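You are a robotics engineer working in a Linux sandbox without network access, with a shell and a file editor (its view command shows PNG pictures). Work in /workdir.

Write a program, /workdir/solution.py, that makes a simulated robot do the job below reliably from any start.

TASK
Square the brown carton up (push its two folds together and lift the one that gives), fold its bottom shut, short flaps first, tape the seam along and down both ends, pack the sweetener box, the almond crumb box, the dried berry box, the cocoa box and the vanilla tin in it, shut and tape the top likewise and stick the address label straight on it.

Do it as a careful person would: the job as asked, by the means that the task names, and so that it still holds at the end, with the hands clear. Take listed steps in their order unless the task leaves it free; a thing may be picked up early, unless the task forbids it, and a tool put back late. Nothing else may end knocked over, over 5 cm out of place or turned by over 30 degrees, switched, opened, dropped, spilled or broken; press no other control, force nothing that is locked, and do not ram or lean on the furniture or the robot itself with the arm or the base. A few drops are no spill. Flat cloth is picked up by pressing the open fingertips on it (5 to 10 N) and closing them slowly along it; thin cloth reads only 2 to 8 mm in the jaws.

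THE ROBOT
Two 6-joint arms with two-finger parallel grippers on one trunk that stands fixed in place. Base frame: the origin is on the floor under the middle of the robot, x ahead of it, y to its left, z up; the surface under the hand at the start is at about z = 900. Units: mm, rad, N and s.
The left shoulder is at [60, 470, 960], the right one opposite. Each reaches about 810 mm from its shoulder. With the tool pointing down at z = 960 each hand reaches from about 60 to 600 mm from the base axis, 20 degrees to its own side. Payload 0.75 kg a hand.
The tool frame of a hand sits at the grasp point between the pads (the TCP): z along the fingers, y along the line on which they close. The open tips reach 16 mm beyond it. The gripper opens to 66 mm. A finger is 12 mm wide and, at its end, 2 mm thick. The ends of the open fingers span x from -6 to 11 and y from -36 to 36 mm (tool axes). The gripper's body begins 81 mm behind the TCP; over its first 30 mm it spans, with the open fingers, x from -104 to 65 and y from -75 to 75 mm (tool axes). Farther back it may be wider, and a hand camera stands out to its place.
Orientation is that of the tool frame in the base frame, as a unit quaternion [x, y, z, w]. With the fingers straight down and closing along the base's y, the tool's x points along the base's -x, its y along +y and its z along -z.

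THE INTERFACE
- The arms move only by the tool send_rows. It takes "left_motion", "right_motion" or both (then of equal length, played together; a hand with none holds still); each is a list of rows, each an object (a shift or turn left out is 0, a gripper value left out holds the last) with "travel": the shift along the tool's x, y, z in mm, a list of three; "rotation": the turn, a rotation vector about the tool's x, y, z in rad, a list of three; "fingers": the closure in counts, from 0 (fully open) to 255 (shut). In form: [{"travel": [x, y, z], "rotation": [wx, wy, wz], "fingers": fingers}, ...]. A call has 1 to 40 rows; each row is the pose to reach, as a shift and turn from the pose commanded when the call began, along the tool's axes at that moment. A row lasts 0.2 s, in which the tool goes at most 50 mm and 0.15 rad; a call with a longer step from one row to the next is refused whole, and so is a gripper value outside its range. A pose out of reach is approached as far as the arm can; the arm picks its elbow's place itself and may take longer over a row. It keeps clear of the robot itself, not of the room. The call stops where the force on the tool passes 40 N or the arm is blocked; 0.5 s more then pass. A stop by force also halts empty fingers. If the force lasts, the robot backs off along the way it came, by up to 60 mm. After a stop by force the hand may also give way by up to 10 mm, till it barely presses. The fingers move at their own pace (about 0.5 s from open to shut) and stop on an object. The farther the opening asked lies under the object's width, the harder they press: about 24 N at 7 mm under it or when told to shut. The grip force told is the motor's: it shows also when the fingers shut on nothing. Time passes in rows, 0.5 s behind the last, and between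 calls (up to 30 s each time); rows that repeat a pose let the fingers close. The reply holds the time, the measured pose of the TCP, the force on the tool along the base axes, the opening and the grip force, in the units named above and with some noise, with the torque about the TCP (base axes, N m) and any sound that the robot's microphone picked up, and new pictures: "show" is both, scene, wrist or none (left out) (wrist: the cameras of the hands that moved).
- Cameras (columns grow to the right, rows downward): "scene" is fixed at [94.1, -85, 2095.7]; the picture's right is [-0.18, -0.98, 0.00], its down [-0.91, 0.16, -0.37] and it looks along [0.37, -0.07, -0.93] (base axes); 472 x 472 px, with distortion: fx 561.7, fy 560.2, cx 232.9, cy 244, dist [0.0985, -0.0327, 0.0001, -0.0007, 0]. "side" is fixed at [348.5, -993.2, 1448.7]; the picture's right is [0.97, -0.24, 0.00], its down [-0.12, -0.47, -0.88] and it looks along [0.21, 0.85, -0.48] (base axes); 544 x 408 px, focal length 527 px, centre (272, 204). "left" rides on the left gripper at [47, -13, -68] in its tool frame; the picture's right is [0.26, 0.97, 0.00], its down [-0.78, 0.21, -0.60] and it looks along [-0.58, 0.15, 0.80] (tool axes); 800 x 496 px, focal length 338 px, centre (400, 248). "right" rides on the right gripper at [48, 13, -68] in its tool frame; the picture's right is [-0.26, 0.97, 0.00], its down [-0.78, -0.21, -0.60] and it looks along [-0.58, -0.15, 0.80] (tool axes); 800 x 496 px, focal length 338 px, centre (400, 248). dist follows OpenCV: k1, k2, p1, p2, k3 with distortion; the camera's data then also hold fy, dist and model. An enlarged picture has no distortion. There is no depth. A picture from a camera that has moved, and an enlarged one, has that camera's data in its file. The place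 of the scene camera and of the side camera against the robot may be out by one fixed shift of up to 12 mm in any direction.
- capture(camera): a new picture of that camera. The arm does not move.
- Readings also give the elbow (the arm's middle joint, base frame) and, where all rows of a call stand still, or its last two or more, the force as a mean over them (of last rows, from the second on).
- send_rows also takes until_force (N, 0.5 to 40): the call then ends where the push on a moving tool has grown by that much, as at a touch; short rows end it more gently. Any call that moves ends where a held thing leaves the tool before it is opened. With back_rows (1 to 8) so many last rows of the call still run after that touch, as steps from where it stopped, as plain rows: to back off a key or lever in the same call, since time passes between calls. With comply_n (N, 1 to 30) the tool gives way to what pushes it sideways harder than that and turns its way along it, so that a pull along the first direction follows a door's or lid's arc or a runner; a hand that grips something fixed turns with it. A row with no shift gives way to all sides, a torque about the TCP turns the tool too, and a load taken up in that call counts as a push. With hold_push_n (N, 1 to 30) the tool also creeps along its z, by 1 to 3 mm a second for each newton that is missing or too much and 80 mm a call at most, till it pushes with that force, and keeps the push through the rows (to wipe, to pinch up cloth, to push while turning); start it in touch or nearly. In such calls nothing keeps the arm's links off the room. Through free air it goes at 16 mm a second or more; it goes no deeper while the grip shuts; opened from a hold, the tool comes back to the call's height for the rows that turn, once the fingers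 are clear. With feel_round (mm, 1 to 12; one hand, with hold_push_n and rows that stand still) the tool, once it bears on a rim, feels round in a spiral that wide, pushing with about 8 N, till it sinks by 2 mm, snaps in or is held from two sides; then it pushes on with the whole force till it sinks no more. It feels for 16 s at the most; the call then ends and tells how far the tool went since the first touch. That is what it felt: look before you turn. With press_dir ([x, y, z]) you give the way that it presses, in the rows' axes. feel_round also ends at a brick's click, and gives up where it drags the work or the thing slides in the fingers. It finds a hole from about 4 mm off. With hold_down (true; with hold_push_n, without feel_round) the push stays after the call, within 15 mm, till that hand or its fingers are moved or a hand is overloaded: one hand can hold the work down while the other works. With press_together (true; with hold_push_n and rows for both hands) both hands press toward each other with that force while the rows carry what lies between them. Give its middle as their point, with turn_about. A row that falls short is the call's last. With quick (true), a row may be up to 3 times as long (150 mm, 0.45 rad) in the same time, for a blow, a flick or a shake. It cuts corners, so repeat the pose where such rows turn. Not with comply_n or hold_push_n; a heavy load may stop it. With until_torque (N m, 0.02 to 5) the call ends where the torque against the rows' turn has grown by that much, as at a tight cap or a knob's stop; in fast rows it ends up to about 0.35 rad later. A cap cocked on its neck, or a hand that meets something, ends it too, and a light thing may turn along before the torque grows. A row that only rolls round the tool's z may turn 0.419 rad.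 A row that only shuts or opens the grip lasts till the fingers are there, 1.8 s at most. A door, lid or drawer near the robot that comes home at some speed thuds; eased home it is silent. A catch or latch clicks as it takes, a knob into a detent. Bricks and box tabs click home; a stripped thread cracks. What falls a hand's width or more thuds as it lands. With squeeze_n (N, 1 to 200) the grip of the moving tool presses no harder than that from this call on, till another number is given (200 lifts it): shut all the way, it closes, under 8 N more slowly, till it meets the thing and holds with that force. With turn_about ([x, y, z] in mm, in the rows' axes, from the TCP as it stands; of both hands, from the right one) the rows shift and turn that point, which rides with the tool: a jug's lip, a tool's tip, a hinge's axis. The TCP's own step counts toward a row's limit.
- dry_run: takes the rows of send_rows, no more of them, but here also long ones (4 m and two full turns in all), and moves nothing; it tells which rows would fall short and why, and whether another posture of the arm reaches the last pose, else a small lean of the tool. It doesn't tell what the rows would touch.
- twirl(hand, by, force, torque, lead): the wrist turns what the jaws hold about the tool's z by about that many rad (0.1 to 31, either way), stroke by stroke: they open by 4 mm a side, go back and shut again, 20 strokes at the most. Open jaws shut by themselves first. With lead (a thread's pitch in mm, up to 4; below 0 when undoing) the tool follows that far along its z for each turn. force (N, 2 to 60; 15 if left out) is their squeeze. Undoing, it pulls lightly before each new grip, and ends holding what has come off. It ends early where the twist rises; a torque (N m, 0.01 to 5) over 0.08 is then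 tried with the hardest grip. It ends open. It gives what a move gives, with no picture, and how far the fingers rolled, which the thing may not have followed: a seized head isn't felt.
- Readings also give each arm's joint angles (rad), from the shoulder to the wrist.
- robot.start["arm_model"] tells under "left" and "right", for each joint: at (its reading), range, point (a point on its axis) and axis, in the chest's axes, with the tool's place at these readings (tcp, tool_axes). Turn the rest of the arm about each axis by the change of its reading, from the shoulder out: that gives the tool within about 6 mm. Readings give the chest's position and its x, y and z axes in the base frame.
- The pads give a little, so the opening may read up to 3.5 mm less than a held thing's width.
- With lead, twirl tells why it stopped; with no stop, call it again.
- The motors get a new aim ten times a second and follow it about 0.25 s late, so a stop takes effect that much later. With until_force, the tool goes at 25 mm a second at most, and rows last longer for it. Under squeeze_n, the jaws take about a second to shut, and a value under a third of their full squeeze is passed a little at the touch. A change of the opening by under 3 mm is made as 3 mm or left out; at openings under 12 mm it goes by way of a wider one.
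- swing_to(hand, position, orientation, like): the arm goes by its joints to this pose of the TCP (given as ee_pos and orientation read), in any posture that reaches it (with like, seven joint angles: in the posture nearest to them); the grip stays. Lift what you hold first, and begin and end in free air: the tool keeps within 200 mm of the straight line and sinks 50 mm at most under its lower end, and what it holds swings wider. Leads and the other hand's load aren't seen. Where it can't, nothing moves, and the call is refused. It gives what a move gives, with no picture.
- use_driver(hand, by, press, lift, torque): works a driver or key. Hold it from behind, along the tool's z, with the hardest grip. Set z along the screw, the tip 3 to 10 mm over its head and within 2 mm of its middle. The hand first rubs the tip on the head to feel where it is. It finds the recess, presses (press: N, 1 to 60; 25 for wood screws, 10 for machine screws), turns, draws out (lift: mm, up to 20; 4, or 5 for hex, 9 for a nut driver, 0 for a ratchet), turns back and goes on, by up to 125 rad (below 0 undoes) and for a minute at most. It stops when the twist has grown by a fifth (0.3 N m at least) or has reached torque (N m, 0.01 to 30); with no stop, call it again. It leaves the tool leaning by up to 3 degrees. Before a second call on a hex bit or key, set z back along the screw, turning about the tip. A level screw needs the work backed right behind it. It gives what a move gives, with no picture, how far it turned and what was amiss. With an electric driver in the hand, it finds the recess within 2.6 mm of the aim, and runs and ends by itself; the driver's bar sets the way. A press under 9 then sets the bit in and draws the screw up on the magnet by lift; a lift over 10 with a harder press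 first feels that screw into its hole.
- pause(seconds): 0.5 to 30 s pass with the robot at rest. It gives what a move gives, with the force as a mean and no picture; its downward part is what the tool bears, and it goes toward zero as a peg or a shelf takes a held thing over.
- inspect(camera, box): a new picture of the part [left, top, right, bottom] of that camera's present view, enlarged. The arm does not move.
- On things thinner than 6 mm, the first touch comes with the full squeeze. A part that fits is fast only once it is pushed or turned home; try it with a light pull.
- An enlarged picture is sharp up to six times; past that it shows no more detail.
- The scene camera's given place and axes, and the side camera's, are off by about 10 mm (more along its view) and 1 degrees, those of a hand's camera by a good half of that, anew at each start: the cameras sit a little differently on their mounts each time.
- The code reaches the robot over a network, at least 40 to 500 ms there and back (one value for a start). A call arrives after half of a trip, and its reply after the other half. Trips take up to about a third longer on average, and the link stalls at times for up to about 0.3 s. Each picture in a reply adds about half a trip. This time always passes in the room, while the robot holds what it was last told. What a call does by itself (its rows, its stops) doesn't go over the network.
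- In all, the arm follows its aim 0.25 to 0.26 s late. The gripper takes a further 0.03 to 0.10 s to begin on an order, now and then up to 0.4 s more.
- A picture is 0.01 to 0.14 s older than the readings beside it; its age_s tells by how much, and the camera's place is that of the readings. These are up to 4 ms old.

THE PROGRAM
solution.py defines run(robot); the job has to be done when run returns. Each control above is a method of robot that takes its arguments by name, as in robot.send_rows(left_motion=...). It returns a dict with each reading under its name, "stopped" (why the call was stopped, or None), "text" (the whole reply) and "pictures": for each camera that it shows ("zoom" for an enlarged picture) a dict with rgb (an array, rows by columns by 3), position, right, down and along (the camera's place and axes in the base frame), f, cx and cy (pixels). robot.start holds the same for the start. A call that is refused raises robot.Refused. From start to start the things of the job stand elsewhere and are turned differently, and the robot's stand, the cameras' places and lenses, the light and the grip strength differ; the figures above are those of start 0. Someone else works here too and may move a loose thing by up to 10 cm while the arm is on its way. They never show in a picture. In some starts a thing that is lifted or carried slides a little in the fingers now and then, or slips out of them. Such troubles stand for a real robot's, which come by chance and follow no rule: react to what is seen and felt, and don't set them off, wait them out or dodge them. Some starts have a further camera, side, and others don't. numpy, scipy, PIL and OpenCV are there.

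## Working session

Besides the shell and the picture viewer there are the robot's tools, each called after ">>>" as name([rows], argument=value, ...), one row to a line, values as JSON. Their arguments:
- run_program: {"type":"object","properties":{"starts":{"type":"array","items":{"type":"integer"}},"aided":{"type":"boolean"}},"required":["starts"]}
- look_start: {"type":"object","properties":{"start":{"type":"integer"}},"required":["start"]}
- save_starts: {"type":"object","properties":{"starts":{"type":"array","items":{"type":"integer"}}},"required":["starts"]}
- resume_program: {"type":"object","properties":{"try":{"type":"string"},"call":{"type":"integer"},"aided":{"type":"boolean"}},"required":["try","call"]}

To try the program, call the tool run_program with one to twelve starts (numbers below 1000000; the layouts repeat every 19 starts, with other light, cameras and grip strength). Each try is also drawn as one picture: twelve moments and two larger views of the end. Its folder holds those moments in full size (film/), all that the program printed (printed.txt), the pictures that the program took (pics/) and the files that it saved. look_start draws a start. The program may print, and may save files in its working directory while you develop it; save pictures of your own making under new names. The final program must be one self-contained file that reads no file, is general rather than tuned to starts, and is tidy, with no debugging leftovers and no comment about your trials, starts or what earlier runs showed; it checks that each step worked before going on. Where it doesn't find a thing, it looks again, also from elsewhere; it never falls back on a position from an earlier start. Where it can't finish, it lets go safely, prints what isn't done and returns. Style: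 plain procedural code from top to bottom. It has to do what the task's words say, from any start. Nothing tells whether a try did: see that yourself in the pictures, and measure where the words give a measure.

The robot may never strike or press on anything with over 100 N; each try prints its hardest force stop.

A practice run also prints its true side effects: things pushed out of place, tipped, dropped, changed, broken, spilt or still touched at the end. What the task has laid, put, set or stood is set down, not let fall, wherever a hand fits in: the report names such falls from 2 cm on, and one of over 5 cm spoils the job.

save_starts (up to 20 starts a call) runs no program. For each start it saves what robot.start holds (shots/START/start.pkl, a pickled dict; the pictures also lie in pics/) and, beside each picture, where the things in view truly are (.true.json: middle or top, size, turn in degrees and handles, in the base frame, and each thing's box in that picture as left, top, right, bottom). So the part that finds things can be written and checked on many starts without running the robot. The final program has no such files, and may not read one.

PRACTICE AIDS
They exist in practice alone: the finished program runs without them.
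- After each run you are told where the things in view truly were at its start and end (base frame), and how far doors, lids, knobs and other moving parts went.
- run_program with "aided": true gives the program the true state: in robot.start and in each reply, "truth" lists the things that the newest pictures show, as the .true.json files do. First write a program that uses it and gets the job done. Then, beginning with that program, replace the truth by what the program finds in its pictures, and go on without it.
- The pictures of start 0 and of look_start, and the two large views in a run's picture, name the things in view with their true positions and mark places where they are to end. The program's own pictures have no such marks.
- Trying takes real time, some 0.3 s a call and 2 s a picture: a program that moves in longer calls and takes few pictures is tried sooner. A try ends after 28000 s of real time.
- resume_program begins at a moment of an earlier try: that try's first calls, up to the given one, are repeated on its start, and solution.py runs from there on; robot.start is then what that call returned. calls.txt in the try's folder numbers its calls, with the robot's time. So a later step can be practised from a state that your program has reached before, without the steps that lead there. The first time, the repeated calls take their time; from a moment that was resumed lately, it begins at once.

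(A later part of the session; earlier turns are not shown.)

>>> run_program(starts=[0,6,7,10,15], aided=true)

```text
start 0: the program ran to its end; ended at 425 s after 204 calls; force stops 0; side effects: parcel left bottom is still touched; parcel gun is still touched; parcel back bottom is still touched; parcel does not stay where it was left; picture: runs/065_start0/film.png
truly, at the start (base frame, mm): brown carton middle [514.0, -238.0, 902.0], turned -83.0 degrees; sweetener box middle [610.0, 70.0, 932.0], turned -90.0 degrees; brown carton inside top [473.0, -243.0, 976.0], turned -83.0 degrees; almond crumb box middle [610.0, -10.0, 932.0], turned -90.0 degrees; dried berry box middle [435.0, 125.0, 931.0], turned -90.0 degrees; cocoa box middle [435.0, 215.0, 931.0], turned -90.0 degrees; vanilla tin middle [450.0, 30.0, 934.0], turned -90.0 degrees; address label middle [571.0, 200.0, 989.0], turned -90.0 degrees; brown carton left bottom flap middle [430.0, -216.0, 908.0], turned to 0.0 degrees (shut 90.0, open 0.0); brown carton front bottom flap middle [430.0, -248.0, 902.0], turned to 0.0 degrees (shut 90.0, open 0.0); brown carton left wall middle [511.0, -206.0, 908.0], turned to 2.0 degrees (shut 90.0, open 0.0); brown carton back bottom flap middle [447.0, -392.0, 911.0], turned to 0.0 degrees (shut 90.0, open 0.0); brown carton left top flap middle [591.0, -197.0, 908.0], turned to 0.0 degrees (shut 90.0, open 0.0); brown carton right bottom flap middle [455.0, -424.0, 904.0], turned to -0.0 degrees (shut 90.0, open 0.0); brown carton front top flap middle [599.0, -228.0, 902.0], turned to 0.0 degrees (shut 90.0, open 0.0); brown carton back wall middle [531.0, -382.0, 911.0], turned to 178.0 degrees (shut 90.0, open 0.0)
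truly, at the end (base frame, mm): brown carton middle [242.0, -310.0, 1000.0], turned -67.0 degrees; sweetener box middle [610.0, 70.0, 932.0], turned -90.0 degrees; brown carton inside top [293.0, -277.0, 1061.0], turned -67.0 degrees; almond crumb box middle [610.0, -10.0, 932.0], turned -90.0 degrees; dried berry box middle [435.0, 125.0, 931.0], turned -90.0 degrees; cocoa box middle [435.0, 215.0, 931.0], turned -90.0 degrees; vanilla tin middle [450.0, 30.0, 934.0], turned -90.0 degrees; address label middle [571.0, 200.0, 989.0], turned -90.0 degrees; brown carton back wall middle [368.0, -242.0, 1041.0], turned to 87.5 degrees (shut 90.0, open 0.0); brown carton left bottom flap middle [270.0, -204.0, 1027.0], turned to 127.9 degrees (shut 90.0, open 0.0); red tape gun middle [401.0, -356.0, 1216.0], turned -85.0 degrees; brown carton left wall middle [265.0, -179.0, 1002.0], turned to 92.5 degrees (shut 90.0, open 0.0); brown carton back bottom flap middle [334.0, -242.0, 1118.0], turned to 12.4 degrees (shut 90.0, open 0.0); brown carton back top flap middle [396.0, -246.0, 961.0], turned to 0.5 degrees (shut 90.0, open 0.0); brown carton left top flap middle [294.0, -186.0, 926.0], turned to 6.2 degrees (shut 90.0, open 0.0); brown carton front bottom flap middle [243.0, -294.0, 1076.0], turned to 50.2 degrees (shut 90.0, open 0.0)
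truly, parts that move: brown carton left bottom flap turns from 90 (shut) to 0 (open) degrees: 0 at the start, -2 to 150.3 on the way, 127.9 at the end; brown carton front bottom flap turns from 90 (shut) to 0 (open) degrees: 0 at the start, -1.7 to 88 on the way, 50.2 at the end; brown carton left wall turns from 90 (shut) to 0 (open) degrees: 2 at the start, 2 to 135 on the way, 92.5 at the end; brown carton back bottom flap turns from 90 (shut) to 0 (open) degrees: 0 at the start, -31.1 to 30.1 on the way, 12.4 at the end; brown carton left top flap turns from 90 (shut) to 0 (open) degrees: 0 at the start, -1.3 to 7 on the way, 6.2 at the end; brown carton right bottom flap turns from 90 (shut) to 0 (open) degrees: -0 at the start, -0 to 157 on the way, 93.8 at the end; brown carton front top flap turns from 90 (shut) to 0 (open) degrees: 0 at the start, -0.4 to 4.2 on the way, 1.9 at the end; brown carton back wall turns from 90 (shut) to 0 (open) degrees: 178 at the start, 45 to 178 on the way, 87.5 at the end
  STOP 120 stopped in row 8 (right hand): the held thing left the tool; the commanded pose is now the measured one
  STOP 136 stopped in row 8 (right hand): the held thing left the tool; the commanded pose is now the measured one
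FAILED taped the tape did not stick

start 6: the program ran to its end; ended at 442 s after 207 calls; force stops 0; side effects: parcel left bottom is still touched; parcel back bottom is still touched; parcel gun is still touched; parcel front bottom is still touched; picture: runs/065_start6/film.png
truly, at the start (base frame, mm): brown carton middle [412.0, -75.0, 902.0], turned -95.0 degrees; sweetener box middle [560.0, 220.0, 932.0], turned -90.0 degrees; brown carton inside top [370.0, -71.0, 976.0], turned -95.0 degrees; almond crumb box middle [560.0, 140.0, 932.0], turned -90.0 degrees; dried berry box middle [385.0, 275.0, 931.0], turned -90.0 degrees; cocoa box middle [385.0, 365.0, 931.0], turned -90.0 degrees; vanilla tin middle [400.0, 180.0, 934.0], turned -90.0 degrees; address label middle [521.0, 350.0, 989.0], turned -90.0 degrees; pastry board middle [470.0, 265.0, 907.0], turned -90.0 degrees; red tape gun middle [467.0, -423.0, 929.0], turned 0.0 degrees; brown carton left bottom flap middle [334.0, -35.0, 908.0], turned to 0.0 degrees (shut 90.0, open 0.0); label feeder middle [547.0, 350.0, 951.0], turned -90.0 degrees; brown carton right bottom flap middle [316.0, -245.0, 904.0], turned to -0.0 degrees (shut 90.0, open 0.0); brown carton right wall middle [397.0, -252.0, 904.0], turned to 2.0 degrees (shut 90.0, open 0.0); brown carton back bottom flap middle [315.0, -212.0, 911.0], turned to 0.0 degrees (shut 90.0, open 0.0); brown carton left wall middle [415.0, -43.0, 908.0], turned to 2.0 degrees (shut 90.0, open 0.0)
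truly, at the end (base frame, mm): brown carton middle [349.0, -145.0, 1021.0], turned -48.0 degrees; sweetener box middle [560.0, 220.0, 932.0], turned -90.0 degrees; brown carton inside top [405.0, -95.0, 1062.0], turned -48.0 degrees; almond crumb box middle [560.0, 140.0, 932.0], turned -90.0 degrees; dried berry box middle [385.0, 275.0, 931.0], turned -90.0 degrees; cocoa box middle [385.0, 365.0, 931.0], turned -90.0 degrees; vanilla tin middle [400.0, 180.0, 934.0], turned -90.0 degrees; address label middle [521.0, 350.0, 989.0], turned -90.0 degrees; brown carton left bottom flap middle [360.0, -46.0, 1064.0], turned to 91.3 degrees (shut 90.0, open 0.0); brown carton back bottom flap middle [438.0, -75.0, 1068.0], turned to 90.5 degrees (shut 90.0, open 0.0); brown carton left wall middle [336.0, -18.0, 1020.0], turned to 87.4 degrees (shut 90.0, open 0.0); red tape gun middle [471.0, -197.0, 1206.0], turned -59.0 degrees; brown carton front bottom flap middle [351.0, -143.0, 1107.0], turned to 1.2 degrees (shut 90.0, open 0.0); brown carton back wall middle [465.0, -51.0, 1019.0], turned to 92.6 degrees (shut 90.0, open 0.0); brown carton right bottom flap middle [455.0, -148.0, 1063.0], turned to 92.9 degrees (shut 90.0, open 0.0); brown carton left top flap middle [336.0, -19.0, 939.0], turned to 0.6 degrees (shut 90.0, open 0.0)
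truly, parts that move: brown carton left bottom flap turns from 90 (shut) to 0 (open) degrees: 0 at the start, -3.1 to 148.8 on the way, 91.3 at the end; brown carton right bottom flap turns from 90 (shut) to 0 (open) degrees: -0 at the start, -0 to 153.3 on the way, 92.9 at the end; brown carton right wall turns from 90 (shut) to 0 (open) degrees: 2 at the start, 2 to 88.7 on the way, 87.3 at the end; brown carton back bottom flap turns from 90 (shut) to 0 (open) degrees: 0 at the start, -29.8 to 90.5 on the way, 90.5 at the end; brown carton left wall turns from 90 (shut) to 0 (open) degrees: 2 at the start, 2 to 135 on the way, 87.4 at the end; brown carton back wall turns from 90 (shut) to 0 (open) degrees: 178 at the start, 45 to 178 on the way, 92.6 at the end; brown carton back top flap turns from 90 (shut) to 0 (open) degrees: 0 at the start, -0.6 to 1.5 on the way, 1.5 at the end; brown carton right top flap turns from 90 (shut) to 0 (open) degrees: -0 at the start, -0 to 1.1 on the way, 1 at the end
  STOP 119 stopped in row 8 (right hand): the held thing left the tool; the commanded pose is now the measured one
  STOP 135 stopped in row 8 (right hand): the held thing left the tool; the commanded pose is now the measured one
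FAILED taped the tape did not stick

start 7: the program ran to its end; ended at 441 s after 226 calls; force stops 0; side effects: parcel back bottom is still touched; parcel gun is still touched; parcel front bottom is still touched; picture: runs/065_start7/film.png
truly, at the start (base frame, mm): brown carton middle [412.0, -304.0, 902.0], turned -60.0 degrees; sweetener box middle [560.0, 20.0, 932.0], turned -90.0 degrees; brown carton inside top [375.0, -325.0, 976.0], turned -60.0 degrees; almond crumb box middle [560.0, -60.0, 932.0], turned -90.0 degrees; dried berry box middle [385.0, 75.0, 931.0], turned -90.0 degrees; cocoa box middle [385.0, 165.0, 931.0], turned -90.0 degrees; vanilla tin middle [400.0, -20.0, 934.0], turned -90.0 degrees; address label middle [521.0, 150.0, 989.0], turned -90.0 degrees; brown carton left bottom flap middle [325.0, -316.0, 908.0], turned to 0.0 degrees (shut 90.0, open 0.0); brown carton left wall middle [395.0, -276.0, 908.0], turned to 2.0 degrees (shut 90.0, open 0.0); brown carton front bottom flap middle [338.0, -346.0, 902.0], turned to 0.0 degrees (shut 90.0, open 0.0); brown carton left top flap middle [466.0, -235.0, 908.0], turned to 0.0 degrees (shut 90.0, open 0.0); beater middle [656.0, 659.0, 1045.0], turned 1.0 degrees; brown carton front top flap middle [486.0, -262.0, 902.0], turned to 0.0 degrees (shut 90.0, open 0.0); brown carton back bottom flap middle [409.0, -472.0, 911.0], turned to 0.0 degrees (shut 90.0, open 0.0); brown carton back wall middle [483.0, -430.0, 911.0], turned to 178.0 degrees (shut 90.0, open 0.0)
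truly, at the end (base frame, mm): brown carton middle [334.0, -251.0, 1021.0], turned -54.0 degrees; sweetener box middle [558.0, 25.0, 932.0], turned -92.0 degrees; brown carton inside top [394.0, -208.0, 1063.0], turned -54.0 degrees; almond crumb box middle [556.0, -55.0, 932.0], turned -92.0 degrees; dried berry box middle [385.0, 85.0, 931.0], turned -91.0 degrees; cocoa box middle [387.0, 175.0, 931.0], turned -91.0 degrees; vanilla tin middle [397.0, -11.0, 934.0], turned -91.0 degrees; address label middle [522.0, 156.0, 989.0], turned -92.0 degrees; brown carton left bottom flap middle [353.0, -155.0, 1065.0], turned to 90.9 degrees (shut 90.0, open 0.0); brown carton left wall middle [333.0, -124.0, 1021.0], turned to 87.4 degrees (shut 90.0, open 0.0); brown carton back bottom flap middle [428.0, -191.0, 1069.0], turned to 90.4 degrees (shut 90.0, open 0.0); red tape gun middle [433.0, -312.0, 1216.0], turned -71.0 degrees; brown carton front bottom flap middle [334.0, -251.0, 1106.0], turned to 0.7 degrees (shut 90.0, open 0.0); brown carton back wall middle [458.0, -169.0, 1021.0], turned to 92.6 degrees (shut 90.0, open 0.0); brown carton right bottom flap middle [438.0, -266.0, 1064.0], turned to 93.3 degrees (shut 90.0, open 0.0); brown carton left top flap middle [333.0, -125.0, 940.0], turned to 1.5 degrees (shut 90.0, open 0.0)
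truly, parts that move: brown carton left bottom flap turns from 90 (shut) to 0 (open) degrees: 0 at the start, -1.8 to 158.6 on the way, 90.9 at the end; brown carton left wall turns from 90 (shut) to 0 (open) degrees: 2 at the start, 2 to 135 on the way, 87.4 at the end; brown carton front bottom flap turns from 90 (shut) to 0 (open) degrees: 0 at the start, -3.1 to 1.6 on the way, 0.7 at the end; brown carton left top flap turns from 90 (shut) to 0 (open) degrees: 0 at the start, -0.9 to 3.1 on the way, 1.5 at the end; brown carton front top flap turns from 90 (shut) to 0 (open) degrees: 0 at the start, -1.3 to 2.2 on the way, -1.3 at the end; brown carton back bottom flap turns from 90 (shut) to 0 (open) degrees: 0 at the start, -25.1 to 90.4 on the way, 90.4 at the end; brown carton back wall turns from 90 (shut) to 0 (open) degrees: 178 at the start, 45 to 178 on the way, 92.6 at the end; brown carton right bottom flap turns from 90 (shut) to 0 (open) degrees: -0 at the start, -0 to 155.3 on the way, 93.3 at the end
  STOP 155 stopped in row 8 (right hand): the held thing left the tool; the commanded pose is now the measured one
FAILED taped the tape did not stick

start 10: the program ran to its end; ended at 415 s after 204 calls; force stops 0; side effects: parcel left bottom is still touched; parcel back bottom is still touched; parcel gun is still touched; parcel does not stay where it was left; picture: runs/065_start10/film.png
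truly, at the start (base frame, mm): brown carton middle [417.0, -149.0, 902.0], turned -79.0 degrees; sweetener box middle [560.0, 120.0, 932.0], turned -90.0 degrees; brown carton inside top [376.0, -157.0, 976.0], turned -79.0 degrees; almond crumb box middle [560.0, 40.0, 932.0], turned -90.0 degrees; dried berry box middle [385.0, 175.0, 931.0], turned -90.0 degrees; cocoa box middle [385.0, 265.0, 931.0], turned -90.0 degrees; vanilla tin middle [400.0, 80.0, 934.0], turned -90.0 degrees; address label middle [521.0, 250.0, 989.0], turned -90.0 degrees; brown carton left bottom flap middle [331.0, -132.0, 908.0], turned to 0.0 degrees (shut 90.0, open 0.0); brown carton front bottom flap middle [334.0, -165.0, 902.0], turned to 0.0 degrees (shut 90.0, open 0.0); brown carton left wall middle [411.0, -117.0, 908.0], turned to 2.0 degrees (shut 90.0, open 0.0); pastry board middle [470.0, 165.0, 907.0], turned -90.0 degrees; label feeder middle [547.0, 250.0, 951.0], turned -90.0 degrees; brown carton left top flap middle [491.0, -101.0, 908.0], turned to 0.0 degrees (shut 90.0, open 0.0); brown carton back bottom flap middle [362.0, -307.0, 911.0], turned to 0.0 degrees (shut 90.0, open 0.0); brown carton front top flap middle [501.0, -132.0, 902.0], turned to 0.0 degrees (shut 90.0, open 0.0)
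truly, at the end (base frame, mm): brown carton middle [198.0, -298.0, 1006.0], turned -67.0 degrees; sweetener box middle [560.0, 121.0, 932.0], turned -90.0 degrees; brown carton inside top [252.0, -265.0, 1064.0], turned -67.0 degrees; almond crumb box middle [560.0, 41.0, 932.0], turned -90.0 degrees; dried berry box middle [385.0, 175.0, 931.0], turned -90.0 degrees; cocoa box middle [385.0, 265.0, 931.0], turned -90.0 degrees; vanilla tin middle [400.0, 80.0, 934.0], turned -90.0 degrees; address label middle [521.0, 250.0, 989.0], turned -90.0 degrees; brown carton left bottom flap middle [227.0, -191.0, 1029.0], turned to 131.7 degrees (shut 90.0, open 0.0); red tape gun middle [372.0, -334.0, 1215.0], turned -106.0 degrees; brown carton back wall middle [326.0, -230.0, 1040.0], turned to 87.5 degrees (shut 90.0, open 0.0); brown carton left wall middle [221.0, -167.0, 1006.0], turned to 92.5 degrees (shut 90.0, open 0.0); brown carton back bottom flap middle [296.0, -229.0, 1119.0], turned to 11.5 degrees (shut 90.0, open 0.0); brown carton left top flap middle [244.0, -172.0, 928.0], turned to 1.0 degrees (shut 90.0, open 0.0); brown carton back top flap middle [351.0, -234.0, 958.0], turned to -1.4 degrees (shut 90.0, open 0.0); brown carton front bottom flap middle [199.0, -284.0, 1085.0], turned to 41.1 degrees (shut 90.0, open 0.0)
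truly, parts that move: brown carton left bottom flap turns from 90 (shut) to 0 (open) degrees: 0 at the start, 0 to 149.5 on the way, 131.7 at the end; brown carton front bottom flap turns from 90 (shut) to 0 (open) degrees: 0 at the start, -3 to 73.5 on the way, 41.1 at the end; brown carton left wall turns from 90 (shut) to 0 (open) degrees: 2 at the start, 2 to 135 on the way, 92.5 at the end; brown carton left top flap turns from 90 (shut) to 0 (open) degrees: 0 at the start, -1.3 to 2.4 on the way, 1 at the end; brown carton back bottom flap turns from 90 (shut) to 0 (open) degrees: 0 at the start, -30.1 to 34.3 on the way, 11.5 at the end; brown carton front top flap turns from 90 (shut) to 0 (open) degrees: 0 at the start, 0 to 7.8 on the way, 7.4 at the end; brown carton right bottom flap turns from 90 (shut) to 0 (open) degrees: -0 at the start, -1.9 to 150.6 on the way, 89.8 at the end; brown carton right wall turns from 90 (shut) to 0 (open) degrees: 2 at the start, 2 to 90.4 on the way, 87.3 at the end
  STOP 121 stopped in row 7 (right hand): the held thing left the tool; the commanded pose is now the measured one
  STOP 153 stopped in row 7 (right hand): the held thing left the tool; the commanded pose is now the measured one
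FAILED taped the tape did not stick

start 15: the program ran to its end; ended at 415 s after 200 calls; force stops 0; side effects: parcel back bottom is still touched; parcel gun is still touched; parcel front bottom is still touched; picture: runs/065_start15/film.png
truly, at the start (base frame, mm): brown carton middle [474.0, -295.0, 902.0], turned -90.0 degrees; sweetener box middle [560.0, 20.0, 932.0], turned -90.0 degrees; brown carton inside top [432.0, -295.0, 976.0], turned -90.0 degrees; almond crumb box middle [560.0, -60.0, 932.0], turned -90.0 degrees; dried berry box middle [385.0, 75.0, 931.0], turned -90.0 degrees; cocoa box middle [385.0, 165.0, 931.0], turned -90.0 degrees; vanilla tin middle [400.0, -20.0, 934.0], turned -90.0 degrees; address label middle [521.0, 150.0, 989.0], turned -90.0 degrees; brown carton left bottom flap middle [393.0, -262.0, 908.0], turned to 0.0 degrees (shut 90.0, open 0.0); beater middle [656.0, 659.0, 1045.0], turned 1.0 degrees; brown carton front bottom flap middle [389.0, -295.0, 902.0], turned to 0.0 degrees (shut 90.0, open 0.0); brown carton left wall middle [474.0, -262.0, 908.0], turned to 2.0 degrees (shut 90.0, open 0.0); brown carton back bottom flap middle [389.0, -440.0, 911.0], turned to 0.0 degrees (shut 90.0, open 0.0); brown carton right bottom flap middle [393.0, -473.0, 904.0], turned to -0.0 degrees (shut 90.0, open 0.0); brown carton left top flap middle [556.0, -262.0, 908.0], turned to 0.0 degrees (shut 90.0, open 0.0); steel mixing bowl middle [723.0, 554.0, 973.0], turned -90.0 degrees
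truly, at the end (base frame, mm): brown carton middle [325.0, -235.0, 1025.0], turned -70.0 degrees; sweetener box middle [561.0, 23.0, 932.0], turned -90.0 degrees; brown carton inside top [394.0, -208.0, 1067.0], turned -70.0 degrees; almond crumb box middle [562.0, -57.0, 932.0], turned -90.0 degrees; dried berry box middle [386.0, 77.0, 931.0], turned -90.0 degrees; cocoa box middle [386.0, 167.0, 931.0], turned -90.0 degrees; vanilla tin middle [404.0, -12.0, 934.0], turned -93.0 degrees; address label middle [522.0, 153.0, 989.0], turned -90.0 degrees; brown carton left bottom flap middle [370.0, -145.0, 1065.0], turned to 92.3 degrees (shut 90.0, open 0.0); brown carton back bottom flap middle [432.0, -200.0, 1073.0], turned to 90.5 degrees (shut 90.0, open 0.0); brown carton left wall middle [359.0, -112.0, 1021.0], turned to 87.4 degrees (shut 90.0, open 0.0); red tape gun middle [467.0, -298.0, 1220.0], turned -90.0 degrees; brown carton front bottom flap middle [323.0, -232.0, 1110.0], turned to -1.9 degrees (shut 90.0, open 0.0); brown carton back wall middle [467.0, -189.0, 1025.0], turned to 92.5 degrees (shut 90.0, open 0.0); brown carton right bottom flap middle [421.0, -276.0, 1069.0], turned to 94.7 degrees (shut 90.0, open 0.0); brown carton left top flap middle [360.0, -116.0, 940.0], turned to 1.2 degrees (shut 90.0, open 0.0)
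truly, parts that move: brown carton left bottom flap turns from 90 (shut) to 0 (open) degrees: 0 at the start, -3.1 to 152.6 on the way, 92.3 at the end; brown carton front bottom flap turns from 90 (shut) to 0 (open) degrees: 0 at the start, -1.9 to 1.6 on the way, -1.9 at the end; brown carton left wall turns from 90 (shut) to 0 (open) degrees: 2 at the start, 2 to 135 on the way, 87.4 at the end; brown carton back bottom flap turns from 90 (shut) to 0 (open) degrees: 0 at the start, -29.1 to 90.5 on the way, 90.5 at the end; brown carton right bottom flap turns from 90 (shut) to 0 (open) degrees: -0 at the start, -0 to 156.6 on the way, 94.7 at the end; brown carton left top flap turns from 90 (shut) to 0 (open) degrees: 0 at the start, -1 to 2.8 on the way, 1.2 at the end; brown carton right wall turns from 90 (shut) to 0 (open) degrees: 2 at the start, 2 to 90.3 on the way, 87.4 at the end; brown carton back wall turns from 90 (shut) to 0 (open) degrees: 178 at the start, 45 to 178 on the way, 92.5 at the end
  STOP 131 stopped in row 8 (right hand): the held thing left the tool; the commanded pose is now the measured one
FAILED taped the tape did not stick
```

```bash
cd /workdir; for s in 15 0; do echo == $s; sed -n '/CKPT stand/,$p' runs/065_start$s/log.txt | cut -c1-170; done
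```

```text
== 15
CKPT stand 80 t 165.9
    carton [ 381.5 -253. ] psi 43.3 shear -0.2
89 bent r [ 364. -162. 1109.] lag [0.9 0.5 9.6] rot 1.7 F [ 2  0 10] w 2.4
    89  C[ 331 -280 1023] y-48 t90 Bb=-8 Bw=92 Lb=49 Lw=88 Rw=88
    92 free C[ 333 -283 1021] y-46 t90 Bb=-8 Bw=92 Lb=24 Lw=88 Rw=88
    carton [ 388.5 -234. ] psi 43.7 shear -2.2
103 bent r [ 444. -270. 1101.] lag [1.2 0.8 2.1] rot 0.4 F [1 0 1] w 2.4
    103  C[ 325 -282 1029] y-47 t90 Bb=-8 Bw=92 Lb=24 Rb=48 Rw=88
    106 free C[ 326 -289 1021] y-47 t90 Bb=-8 Bw=92 Lb=24 Lw=88 Rb=25 Rw=88
    carton [ 382.5 -240.5] psi 42.7 shear -2.1
    114 ready C[ 326 -289 1021] y-47 t90 Bb=-8 Bw=92 Lb=24 Lw=88 Rb=25 Rw=88
    115 80 C[ 323 -288 1021] y-47 t90 Bb=-8 Bw=92 Lb=69 Lw=88 Rb=79 Rw=88
116 in l [ 359. -183. 1067.] lag [-1.   0.8  5.8] rot 0.3 F [-5 13  0] w 0.0
    117 130 C[ 324 -288 1021] y-47 t90 Bb=-8 Bw=92 Lb=97 Lw=88 Rb=132 Rw=88
119 squeezed r [ 473. -296. 1035.] lag [ 2.9 -1.5  6.2] rot 1.3 F [8 1 7] w 19.4
    119  C[ 332 -298 1021] y-46 t90 Bb=-8 Bw=90 Lb=98 Lw=90 Rb=157 Rw=90
    121 free C[ 332 -298 1021] y-46 t90 Bb=-8 Bw=90 Lb=99 Lw=90 Rb=95
    carton [ 385.5 -246. ] psi 43.7 shear 0.5
    130 130 C[ 331 -296 1022] y-46 t90 Bb=-8 Bw=90 Lb=119 Lw=90 Rb=95
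  STOP 131 stopped in row 8 (right hand): the held thing left the tool; the commanded pose is now the measured one
133 squeezed r [ 327. -168. 1036.] lag [-1.2 -0.3  7.2] rot 0.9 F [-2  0  2] w 19.7
    133  C[ 337 -300 1021] y-45 t90 Bb=-8 Bw=91 Lb=152 Lw=89 Rb=94
    135 free C[ 329 -290 1021] y-45 t90 Bb=-8 Bw=91 Lb=92 Lw=89 Rb=94 Rw=89
CKPT short 136 t 296.2
    carton [ 382. -238.] psi 45.0 shear -0.5
145 far l [ 346. -178. 1079.] lag [-0.8  1.9  8. ] rot 1.0 F [-1  0 20] w 0.0
145  r [ 286. -248. 1056.] lag [1.2 1.2 0.6] rot 0.4 F [ 0 -1 -1] w 49.9
    145  C[ 339 -288 1021] y-42 t90 Bb=90 Bw=93 Ft=2 Lb=92 Lw=87 Rb=94
147 shut l [ 346. -175. 1047.] lag [ -1.4   4.9 -24.9] rot 3.8 F [ 0 -1 11] w 0.0
147  r [ 319. -207. 1078.] lag [-2.6 -2.3  6.3] rot 0.7 F [-4 -9 18] w 0.0
    147  C[ 383 -247 1046] y-33 t91 Bb=69 Bw=93 Fb=2 Ft=-2 Lb=135 Lt=3 Lw=87 Rb=97
149 held l [ 347. -174. 1046.] lag [ -0.2   5.5 -25.3] rot 3.9 F [-3 10  4] w 0.0
149  r [ 318. -206. 1078.] lag [-2.9 -1.3  6. ] rot 0.9 F [-5 -8 17] w 0.0
    149  C[ 383 -246 1046] y-33 t91 Bb=69 Bw=93 Fb=2 Ft=-3 Lb=135 Lt=3 Lw=87 Rb=97
    150 gable C[ 365 -264 1021] y-54 t90 Bb=52 Bw=93 Lb=92 Lw=87 Rb=95
CKPT long 152 t 338.6
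162 gun r [ 427. -668.  907.] lag [ 0.2  0.1 -1.1] rot 0.3 F [ 2 -1  3] w 22.2
     red tape gun [469.0, -640.0, 929.0] 0.0 0 [[376.0, -658.0, 929.0]]
163 lifted r [ 427. -665. 1056.] lag [-0.3  4.8 -1.8] rot 0.9 F [  1   0 -10] w 22.1
     red tape gun [467.0, -640.0, 1073.0] 1.0 4 [[374.0, -660.0, 1079.0]]
    carton [ 427.  -223.5] psi 35.3 shear -2.2
167 hover r [ 618. -477. 1122.] lag [-0.8  1.3  9.2] rot 1.2 F [-19   7  -9] w 21.8
       true roller [  -0.7 -138.5  131.6] read [  -0.7 -141.8  151.2] yaw 122.0 tilt 93
178 seam l [ 394. -160. 1079.] lag [2.3 5.5 5.2] rot 1.6 F [-2  8 19] w 31.8
    178  C[ 364 -265 1021] y-54 t90 Bb=90 Bw=93 Lb=92 Lw=87 Rb=95
CKPT hoverbottom 178 t 384.8
   roll (-128.5, 129.0, 58) lag [ 1.  -1.4 -4.8] w 21.8
       true roller [  -2.3 -122.2  115.3] read [   1.8 -125.7  135.6] yaw 125.0 tilt 90
    179  C[ 364 -265 1021] y-54 t90 Bb=90 Bw=93 Lb=92 Lw=87 Rb=95
   roll (-120.5, 129.0, 58, array([3.5, 0. ])) lag [-0.5 -6.2 -7.3] w 21.9
       true roller [  -6.1 -118.   117.3] read [   0.2 -118.8  145.4] yaw 126.0 tilt 90
    181  C[ 357 -261 1022] y-57 t90 Bb=90 Bw=93 Lb=92 Lw=87 Rb=95
   roll (-120.5, 129.0, 58, array([5., 0.])) lag [-4.9 -0.6 -3.9] w 22.1
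       true roller [ -20.7 -113.3  122.9] read [  -4.2 -112.   154.1] yaw 131.0 tilt 89
    182  C[ 347 -255 1022] y-61 t90 Bb=90 Bw=93 Lb=92 Lw=87 Rb=95
   roll (-120.5, 129.0, 58, array([6.5, 0. ])) lag [-5.   4.  -0.3] w 22.2
       true roller [ -32.1 -110.8  130.3] read [  -4.3 -106.2  163. ] yaw 137.0 tilt 89
    183  C[ 347 -255 1021] y-61 t90 Bb=90 Bw=93 Lb=92 Lw=87 Rb=95
   roll (-120.5, 129.0, 58, array([8., 0.])) lag [-6.5 11.1  1.4] w 22.6
       true roller [ -48.6 -107.3  135.7] read [ -5.8 -98.2 170.1] yaw 144.0 tilt 89
    184  C[ 347 -255 1021] y-61 t90 Bb=90 Bw=93 Lb=92 Lw=87 Rb=95
   roll (-120.5, 129.0, 58, array([10.,  0.])) lag [-8.4 20.5  3.9] w 22.6
       true roller [ -64.1 -103.6  146.4] read [ -7.7 -87.7 179.8] yaw 152.0 tilt 89
    185  C[ 347 -255 1021] y-61 t90 Bb=90 Bw=93 Lb=92 Lw=87 Rb=95
   no rip
   roll (-120.5, 149.0, 58, array([7., 0.])) lag [-5.6 21.5  3. ] w 22.6
       true roller [ -61.8 -107.2  153.9] read [ -4.9 -88.4 188.1] yaw 153.0 tilt 88
    186  C[ 347 -255 1021] y-61 t90 Bb=90 Bw=93 Lb=92 Lw=87 Rb=95
   roll (-120.5, 167.0, 58, array([7., 0.])) lag [-5.2 21.8  2.4] w 22.6
       true roller [ -60.8 -107.1  170.8] read [ -4.5 -88.1 205.5] yaw 152.0 tilt 88
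    187  C[ 347 -255 1021] y-61 t90 Bb=90 Bw=93 Lb=92 Lw=87 Rb=95
   roll (-106.5, 195.0, 45) lag [-0.4 -0.6 -3.4] w 22.6
       true roller [ -57.  -126.8  174. ] read [  -0.1 -101.2  200.5] yaw 154.0 tilt 82
    188  C[ 347 -255 1021] y-61 t90 Bb=90 Bw=93 Lb=92 Lw=87 Rb=95
   roll (-100.5, 195.0, 6) lag [-0.3  0.5 -3.6] w 21.9
       true roller [ -19.3 -115.1  185.3] read [  0.4 -96.6 192.4] yaw -157.0 tilt 83
    190  C[ 346 -255 1021] y-61 t90 Bb=90 Bw=93 Lb=92 Lw=87 Rb=95
   roll (-100.5, 183.0, 6, array([ 0. , -3.5])) lag [-4.7 -1.3 -9.9] w 21.8
       true roller [ -24.5 -125.3  166.5] read [  -4.  -107.3  171.6] yaw -136.0 tilt 82
    191  C[ 346 -255 1021] y-61 t90 Bb=90 Bw=93 Lb=92 Lw=87 Rb=95
   roll (-100.5, 183.0, 6, array([ 0., -5.])) lag [ -5.2  -1.4 -12.1] w 21.8
       true roller [ -25.2 -130.7  163.5] read [  -4.5 -111.3  168.5] yaw -130.0 tilt 82
    192  C[ 346 -255 1021] y-61 t90 Bb=90 Bw=93 Lb=92 Lw=87 Rb=95
   roll (-100.5, 183.0, 6, array([ 0. , -6.5])) lag [ -8.4  -3.2 -16.7] w 21.8
       true roller [ -26.8 -136.6  158.7] read [  -7.7 -116.9  163.1] yaw -124.0 tilt 81
    193  C[ 346 -255 1021] y-61 t90 Bb=90 Bw=93 Lb=92 Lw=87 Rb=95
   roll (-100.5, 183.0, 6, array([ 0., -8.])) lag [ -9.5  -1.6 -20.7] w 21.8
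       true roller [ -28.  -138.5  155.2] read [  -8.8 -119.2  158.3] yaw -119.0 tilt 81
    194  C[ 346 -255 1021] y-61 t90 Bb=90 Bw=93 Lb=92 Lw=87 Rb=95
   roll (-100.5, 183.0, 6, array([  0., -10.])) lag [-10.9  -1.5 -25.6] w 21.8
       true roller [ -29.7 -143.1  149.8] read [ -10.2 -124.3  152.5] yaw -114.0 tilt 80
    195  C[ 346 -255 1021] y-61 t90 Bb=90 Bw=93 Lb=92 Lw=87 Rb=95
   no rip
   roll (-70, 183.0, 0, array([ 0., -7.])) lag [-11.7 -13.9 -19. ] w 21.8
       true roller [ -27.6 -111.6  161.4] read [-11.  -93.2 162.6] yaw -99.0 tilt 81
    197  C[ 346 -255 1021] y-61 t90 Bb=90 Bw=93 Lb=92 Lw=87 Rb=95
   roll (-40, 183.0, 0, array([ 0., -7.])) lag [-13.4 -26.5 -18.3] w 22.7
       true roller [ -26.9 -110.7  163.2] read [-12.7 -75.7 163.3] yaw -84.0 tilt 81
    198  C[ 346 -254 1022] y-61 t90 Bb=90 Bw=93 Lb=92 Lw=87 Rb=95
   roll (-10, 183.0, 0, array([ 0., -7.])) lag [-13.8 -36.5 -17.2] w 23.0
       true roller [-37.7 -97.5 168.1] read [-13.1 -55.7 164.4] yaw -93.0 tilt 75
    199  C[ 330 -239 1024] y-68 t90 Bb=90 Bw=93 Lb=92 Lw=87 Rb=95
   roll (15, 183.0, 0, array([ 0., -7.])) lag [-12.5 -42.7 -17.9] w 24.6
       true roller [-39.9 -91.6 172.8] read [-11.8 -37.  163.8] yaw -90.0 tilt 72
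    200  C[ 325 -235 1025] y-70 t90 Bb=90 Bw=93 Fb=-2 Lb=92 Lw=87 Rb=95
FAILED taped the tape did not stick
== 0
CKPT stand 83 t 168.9
    carton [ 364.5 -241. ] psi 41.4 shear -3.2
91 bent r [ 414. -115. 1107.] lag [ 2.5 -1.7  8.5] rot 1.5 F [5 2 7] w 2.6
    91  C[ 387 -229 1022] y-45 t90 Bb=-8 Bw=94 Lb=47 Lw=86 Rw=86
    94 free C[ 383 -231 1021] y-46 t90 Bb=-8 Bw=94 Lb=24 Lw=86 Rw=86
    carton [ 439.5 -182.5] psi 44.2 shear -3.6
105 bent r [ 493. -220. 1102.] lag [-0.2 -0.1  2.6] rot 0.5 F [1 1 2] w 2.7
    105  C[ 368 -223 1034] y-50 t94 Bb=-8 Bw=95 Lb=24 Lw=85 Rb=48 Rw=85
    108 free C[ 364 -234 1021] y-52 t90 Bb=-8 Bw=94 Lb=24 Lw=86 Rb=25 Rw=86
    carton [ 425.5 -192. ] psi 37.9 shear -3.6
    116 ready C[ 364 -234 1021] y-52 t90 Bb=-8 Bw=94 Lb=24 Lw=86 Rb=25 Rw=86
    117 80 C[ 364 -236 1021] y-52 t90 Bb=-8 Bw=93 Fb=-2 Lb=70 Lw=87 Rb=81 Rw=87
118 in l [ 400. -134. 1061.] lag [-3.8 -1.7 -0.3] rot 0.3 F [ 2 -8  6] w 0.0
    119 130 C[ 365 -235 1021] y-53 t90 Bb=-8 Bw=93 Fb=-2 Lb=104 Lw=87 Rb=129 Rw=87
  STOP 120 stopped in row 8 (right hand): the held thing left the tool; the commanded pose is now the measured one
122 squeezed r [ 505. -253. 1039.] lag [2.6 0.4 9.5] rot 1.4 F [-1 -1  0] w 19.7
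    122  C[ 365 -236 1023] y-52 t90 Bb=-8 Bw=91 Lb=90 Lw=89 Rb=156 Rw=89
    124 free C[ 367 -238 1021] y-52 t90 Bb=-8 Bw=91 Lb=89 Lw=89 Rb=94
    carton [ 427.5 -193.5] psi 37.8 shear -1.0
    135 130 C[ 369 -238 1021] y-52 t90 Bb=-8 Bt=2 Bw=91 Lb=119 Lw=89 Rb=94
  STOP 136 stopped in row 8 (right hand): the held thing left the tool; the commanded pose is now the measured one
138 squeezed r [ 383. -104. 1039.] lag [-3.2  4.  10.2] rot 1.3 F [0 3 7] w 20.1
    138  C[ 370 -239 1021] y-51 t90 Bb=-8 Bw=93 Lb=150 Lw=87 Rb=94
    140 free C[ 364 -229 1021] y-50 t90 Bb=-8 Bw=93 Lb=91 Lw=87 Rb=94 Rw=87
CKPT short 141 t 304.9
    carton [ 423.  -183.5] psi 40.3 shear -2.6
149 far l [ 439.  -94. 1081.] lag [45.8 32.4  9.6] rot 4.8 F [ 7  6 19] w 0.0
149  r [ 326. -190. 1057.] lag [0.3 1.1 2.2] rot 0.4 F [-5 -6  0] w 50.3
    149  C[ 372 -231 1021] y-48 t90 Bb=29 Bw=93 Ft=4 Lb=91 Lw=87 Rb=94
151 shut l [ 395. -117. 1032.] lag [  0.8   8.4 -39.5] rot 5.7 F [0 0 3] w 0.0
151  r [ 364. -150. 1075.] lag [-2.5 -0.8  3. ] rot 0.5 F [ 1 -1  8] w 0.0
    151  C[ 381 -281 1022] y-30 t90 Bb=12 Bt=-2 Bw=93 Fb=83 Lb=106 Lw=87 Rb=94
153 held l [ 394. -119. 1032.] lag [  0.6   7.4 -39.3] rot 5.5 F [-1  3  0] w 0.0
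153  r [ 361. -149. 1068.] lag [-4.7 -0.  -3.8] rot 1.2 F [1 0 8] w 0.0
    153  C[ 379 -281 1022] y-30 t90 Bb=12 Bt=-2 Bw=93 Fb=88 Lb=122 Lw=87 Rb=94
    154 gable C[ 380 -283 1021] y-30 t90 Bb=12 Bw=93 Fb=51 Lb=93 Lw=87 Rb=94
CKPT long 156 t 344.5
166 gun r [ 474. -591.  908.] lag [-0.3  0.2 -0. ] rot 0.3 F [ 1 -1  3] w 22.1
     red tape gun [518.0, -565.0, 929.0] -3.0 0 [[424.0, -578.0, 929.0]]
167 lifted r [ 475. -590. 1058.] lag [ 0.1  2.  -0.2] rot 0.5 F [ 1  0 -9] w 21.8
     red tape gun [516.0, -569.0, 1064.0] -2.0 8 [[422.0, -584.0, 1078.0]]
    carton [ 419.5 -220. ] psi 60.2 shear -2.3
171 hover r [ 692. -374. 1133.] lag [-2.7 -0.6 17.7] rot 1.7 F [-8  2 -4] w 21.9
       true roller [ 116.4 -168.3  146.2] read [  97.8 -164.1  154.3] yaw 105.0 tilt 112
182 seam l [ 353. -185. 1053.] lag [ -6.5  -0.5 -20.6] rot 2.6 F [-3  9 12] w 32.0
    182  C[ 293 -319 1016] y-51 t81 Bb=12 Bw=88 Fb=50 Lb=121 Lt=6 Lw=92
CKPT hoverbottom 182 t 389.5
   roll (-128.5, 129.0, 58) lag [ 3.   1.5 -5.5] w 21.9
       true roller [ -34.8 -133.   129.5] read [ -53.7 -130.   136.5] yaw 118.0 tilt 108
    183  C[ 293 -318 1016] y-51 t81 Bb=12 Bw=88 Fb=50 Lb=121 Lt=6 Lw=92
   roll (-120.5, 129.0, 58, array([3.5, 0. ])) lag [ 1.4 11.9 -0.9] w 21.9
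       true roller [ -41.4 -107.4  148.8] read [ -62.  -105.4  155. ] yaw 123.0 tilt 107
    185  C[ 294 -318 1016] y-50 t82 Bb=12 Bw=88 Fb=50 Lb=121 Lt=6 Lw=92
   roll (-120.5, 129.0, 58, array([5., 0.])) lag [-1.1 17.6  1.1] w 21.9
       true roller [-45.4 -99.8 158.3] read [-64.9 -98.2 163.1] yaw 125.0 tilt 107
    186  C[ 294 -318 1016] y-50 t82 Bb=12 Bw=88 Fb=50 Lb=120 Lt=6 Lw=92
   roll (-120.5, 129.0, 58, array([6.5, 0. ])) lag [-1.5 18.7  1.3] w 21.9
       true roller [-44.7 -97.7 162.8] read [-65.7 -95.7 169.6] yaw 125.0 tilt 106
    187  C[ 295 -318 1016] y-50 t82 Bb=12 Bw=88 Fb=50 Lb=120 Lt=6 Lw=92
   roll (-120.5, 129.0, 58, array([8., 0.])) lag [-2.2 19.1  1.2] w 21.9
       true roller [-47.5 -95.4 170. ] read [-67.  -94.1 175.8] yaw 126.0 tilt 106
    188  C[ 295 -318 1016] y-50 t82 Bb=12 Bw=88 Fb=50 Lb=120 Lt=7 Lw=92
   roll (-120.5, 129.0, 58, array([10.,  0.])) lag [-5.1 20.5  1.3] w 21.9
       true roller [-51.4 -92.3 175.7] read [-71.  -91.3 184.4] yaw 127.0 tilt 106
    189  C[ 294 -319 1016] y-51 t82 Bb=12 Bw=88 Fb=50 Lb=120 Lt=7 Lw=92
   no rip
   roll (-120.5, 149.0, 58, array([7., 0.])) lag [-0.6 21.1 -2. ] w 21.9
       true roller [-41.7 -94.9 183.1] read [-60.8 -93.6 190.7] yaw 125.0 tilt 106
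    190  C[ 294 -319 1016] y-51 t82 Bb=12 Bw=88 Fb=50 Lb=120 Lt=7 Lw=92
   roll (-120.5, 167.0, 58, array([7., 0.])) lag [-0.3 21.1 -3.1] w 21.9
       true roller [-35.8 -96.8 201.2] read [-56.4 -94.4 209.8] yaw 124.0 tilt 107
    191  C[ 294 -319 1016] y-51 t82 Bb=12 Bw=88 Fb=50 Lb=120 Lt=7 Lw=92
   roll (-106.5, 195.0, 45) lag [ 1.8  3.8 -4.4] w 21.9
       true roller [ -44.4 -108.2  196.2] read [ -63.  -103.9  202. ] yaw 115.0 tilt 112
    192  C[ 295 -318 1016] y-50 t82 Bb=12 Bw=88 Fb=50 Lb=120 Lt=7 Lw=92
   roll (-100.5, 195.0, 6) lag [-1.7  1.4 -2.9] w 21.9
       true roller [-102.1  -99.2  189.8] read [-118.3  -95.7  193.1] yaw 93.0 tilt 99
    194  C[ 295 -318 1016] y-50 t82 Bb=12 Bw=88 Fb=50 Lb=120 Lt=7 Lw=92
   roll (-100.5, 183.0, 6, array([ 0. , -3.5])) lag [-2.1 -0.  -2.6] w 21.9
       true roller [-103.7 -110.7  174.3] read [-118.5 -106.   178.9] yaw 85.0 tilt 95
    195  C[ 294 -318 1016] y-50 t82 Bb=12 Bw=88 Fb=50 Lb=120 Lt=7 Lw=92
   roll (-100.5, 183.0, 6, array([ 0., -5.])) lag [-3.8 -0.7 -8.1] w 21.9
       true roller [-104.2 -114.8  168.9] read [-120.2 -110.6  172.5] yaw 84.0 tilt 94
    196  C[ 294 -318 1016] y-50 t82 Bb=12 Bw=88 Fb=50 Lb=120 Lt=7 Lw=92
   roll (-100.5, 183.0, 6, array([ 0. , -6.5])) lag [-4.6 -0.5 -7.5] w 21.9
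       true roller [-104.8 -116.1  169.2] read [-121.1 -114.2  172.3] yaw 67.0 tilt 93
    197  C[ 294 -318 1016] y-50 t82 Bb=12 Bw=88 Fb=50 Lb=120 Lt=7 Lw=92
   roll (-100.5, 183.0, 6, array([ 0., -8.])) lag [ -6.7  -0.4 -14.5] w 21.9
       true roller [-108.3 -121.7  160.5] read [-123.1 -118.   164.6] yaw 70.0 tilt 92
    198  C[ 294 -318 1016] y-50 t82 Bb=12 Bw=88 Fb=50 Lb=120 Lt=7 Lw=92
   roll (-100.5, 183.0, 6, array([  0., -10.])) lag [ -7.9   0.8 -19.4] w 21.9
       true roller [-108.3 -125.5  154.8] read [-124.4 -122.   158.8] yaw 36.0 tilt 91
    199  C[ 294 -318 1016] y-50 t82 Bb=12 Bw=88 Fb=50 Lb=121 Lt=7 Lw=92
   no rip
   roll (-70, 183.0, 0, array([ 0., -7.])) lag [ -7.9   0.9 -13.9] w 21.9
       true roller [-107.2  -82.4  163.9] read [-124.4  -78.4  167.7] yaw -4.0 tilt 92
    201  C[ 294 -318 1016] y-50 t82 Bb=12 Bw=88 Fb=50 Lb=121 Lt=7 Lw=92
   roll (-40, 183.0, 0, array([ 0., -7.])) lag [-14.  -13.2 -13.2] w 22.1
       true roller [-119.9  -73.4  164.1] read [-130.5  -62.5  168.4] yaw -33.0 tilt 90
    202  C[ 287 -319 1014] y-52 t80 Bb=12 Bw=88 Fb=50 Lb=123 Lt=6 Lw=92
   roll (-10, 183.0, 0, array([ 0., -7.])) lag [-13.6 -13.2 -14.5] w 23.1
       true roller [-142.7  -54.3  166. ] read [-130.1  -32.5  167.2] yaw -73.0 tilt 79
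    203  C[ 263 -318 1005] y-60 t75 Bb=12 Bw=88 Fb=50 Lb=126 Lt=6 Lw=92
   roll (15, 183.0, 0, array([ 0., -7.])) lag [-14.3 -13.2 -14.1] w 23.6
       true roller [-163.2  -35.   171.4] read [-130.8   -7.4  167.5] yaw -85.0 tilt 72
    204  C[ 242 -310 1000] y-67 t74 Bb=12 Bw=88 Fb=50 Lb=128 Lt=6 Lw=92
FAILED taped the tape did not stick
```

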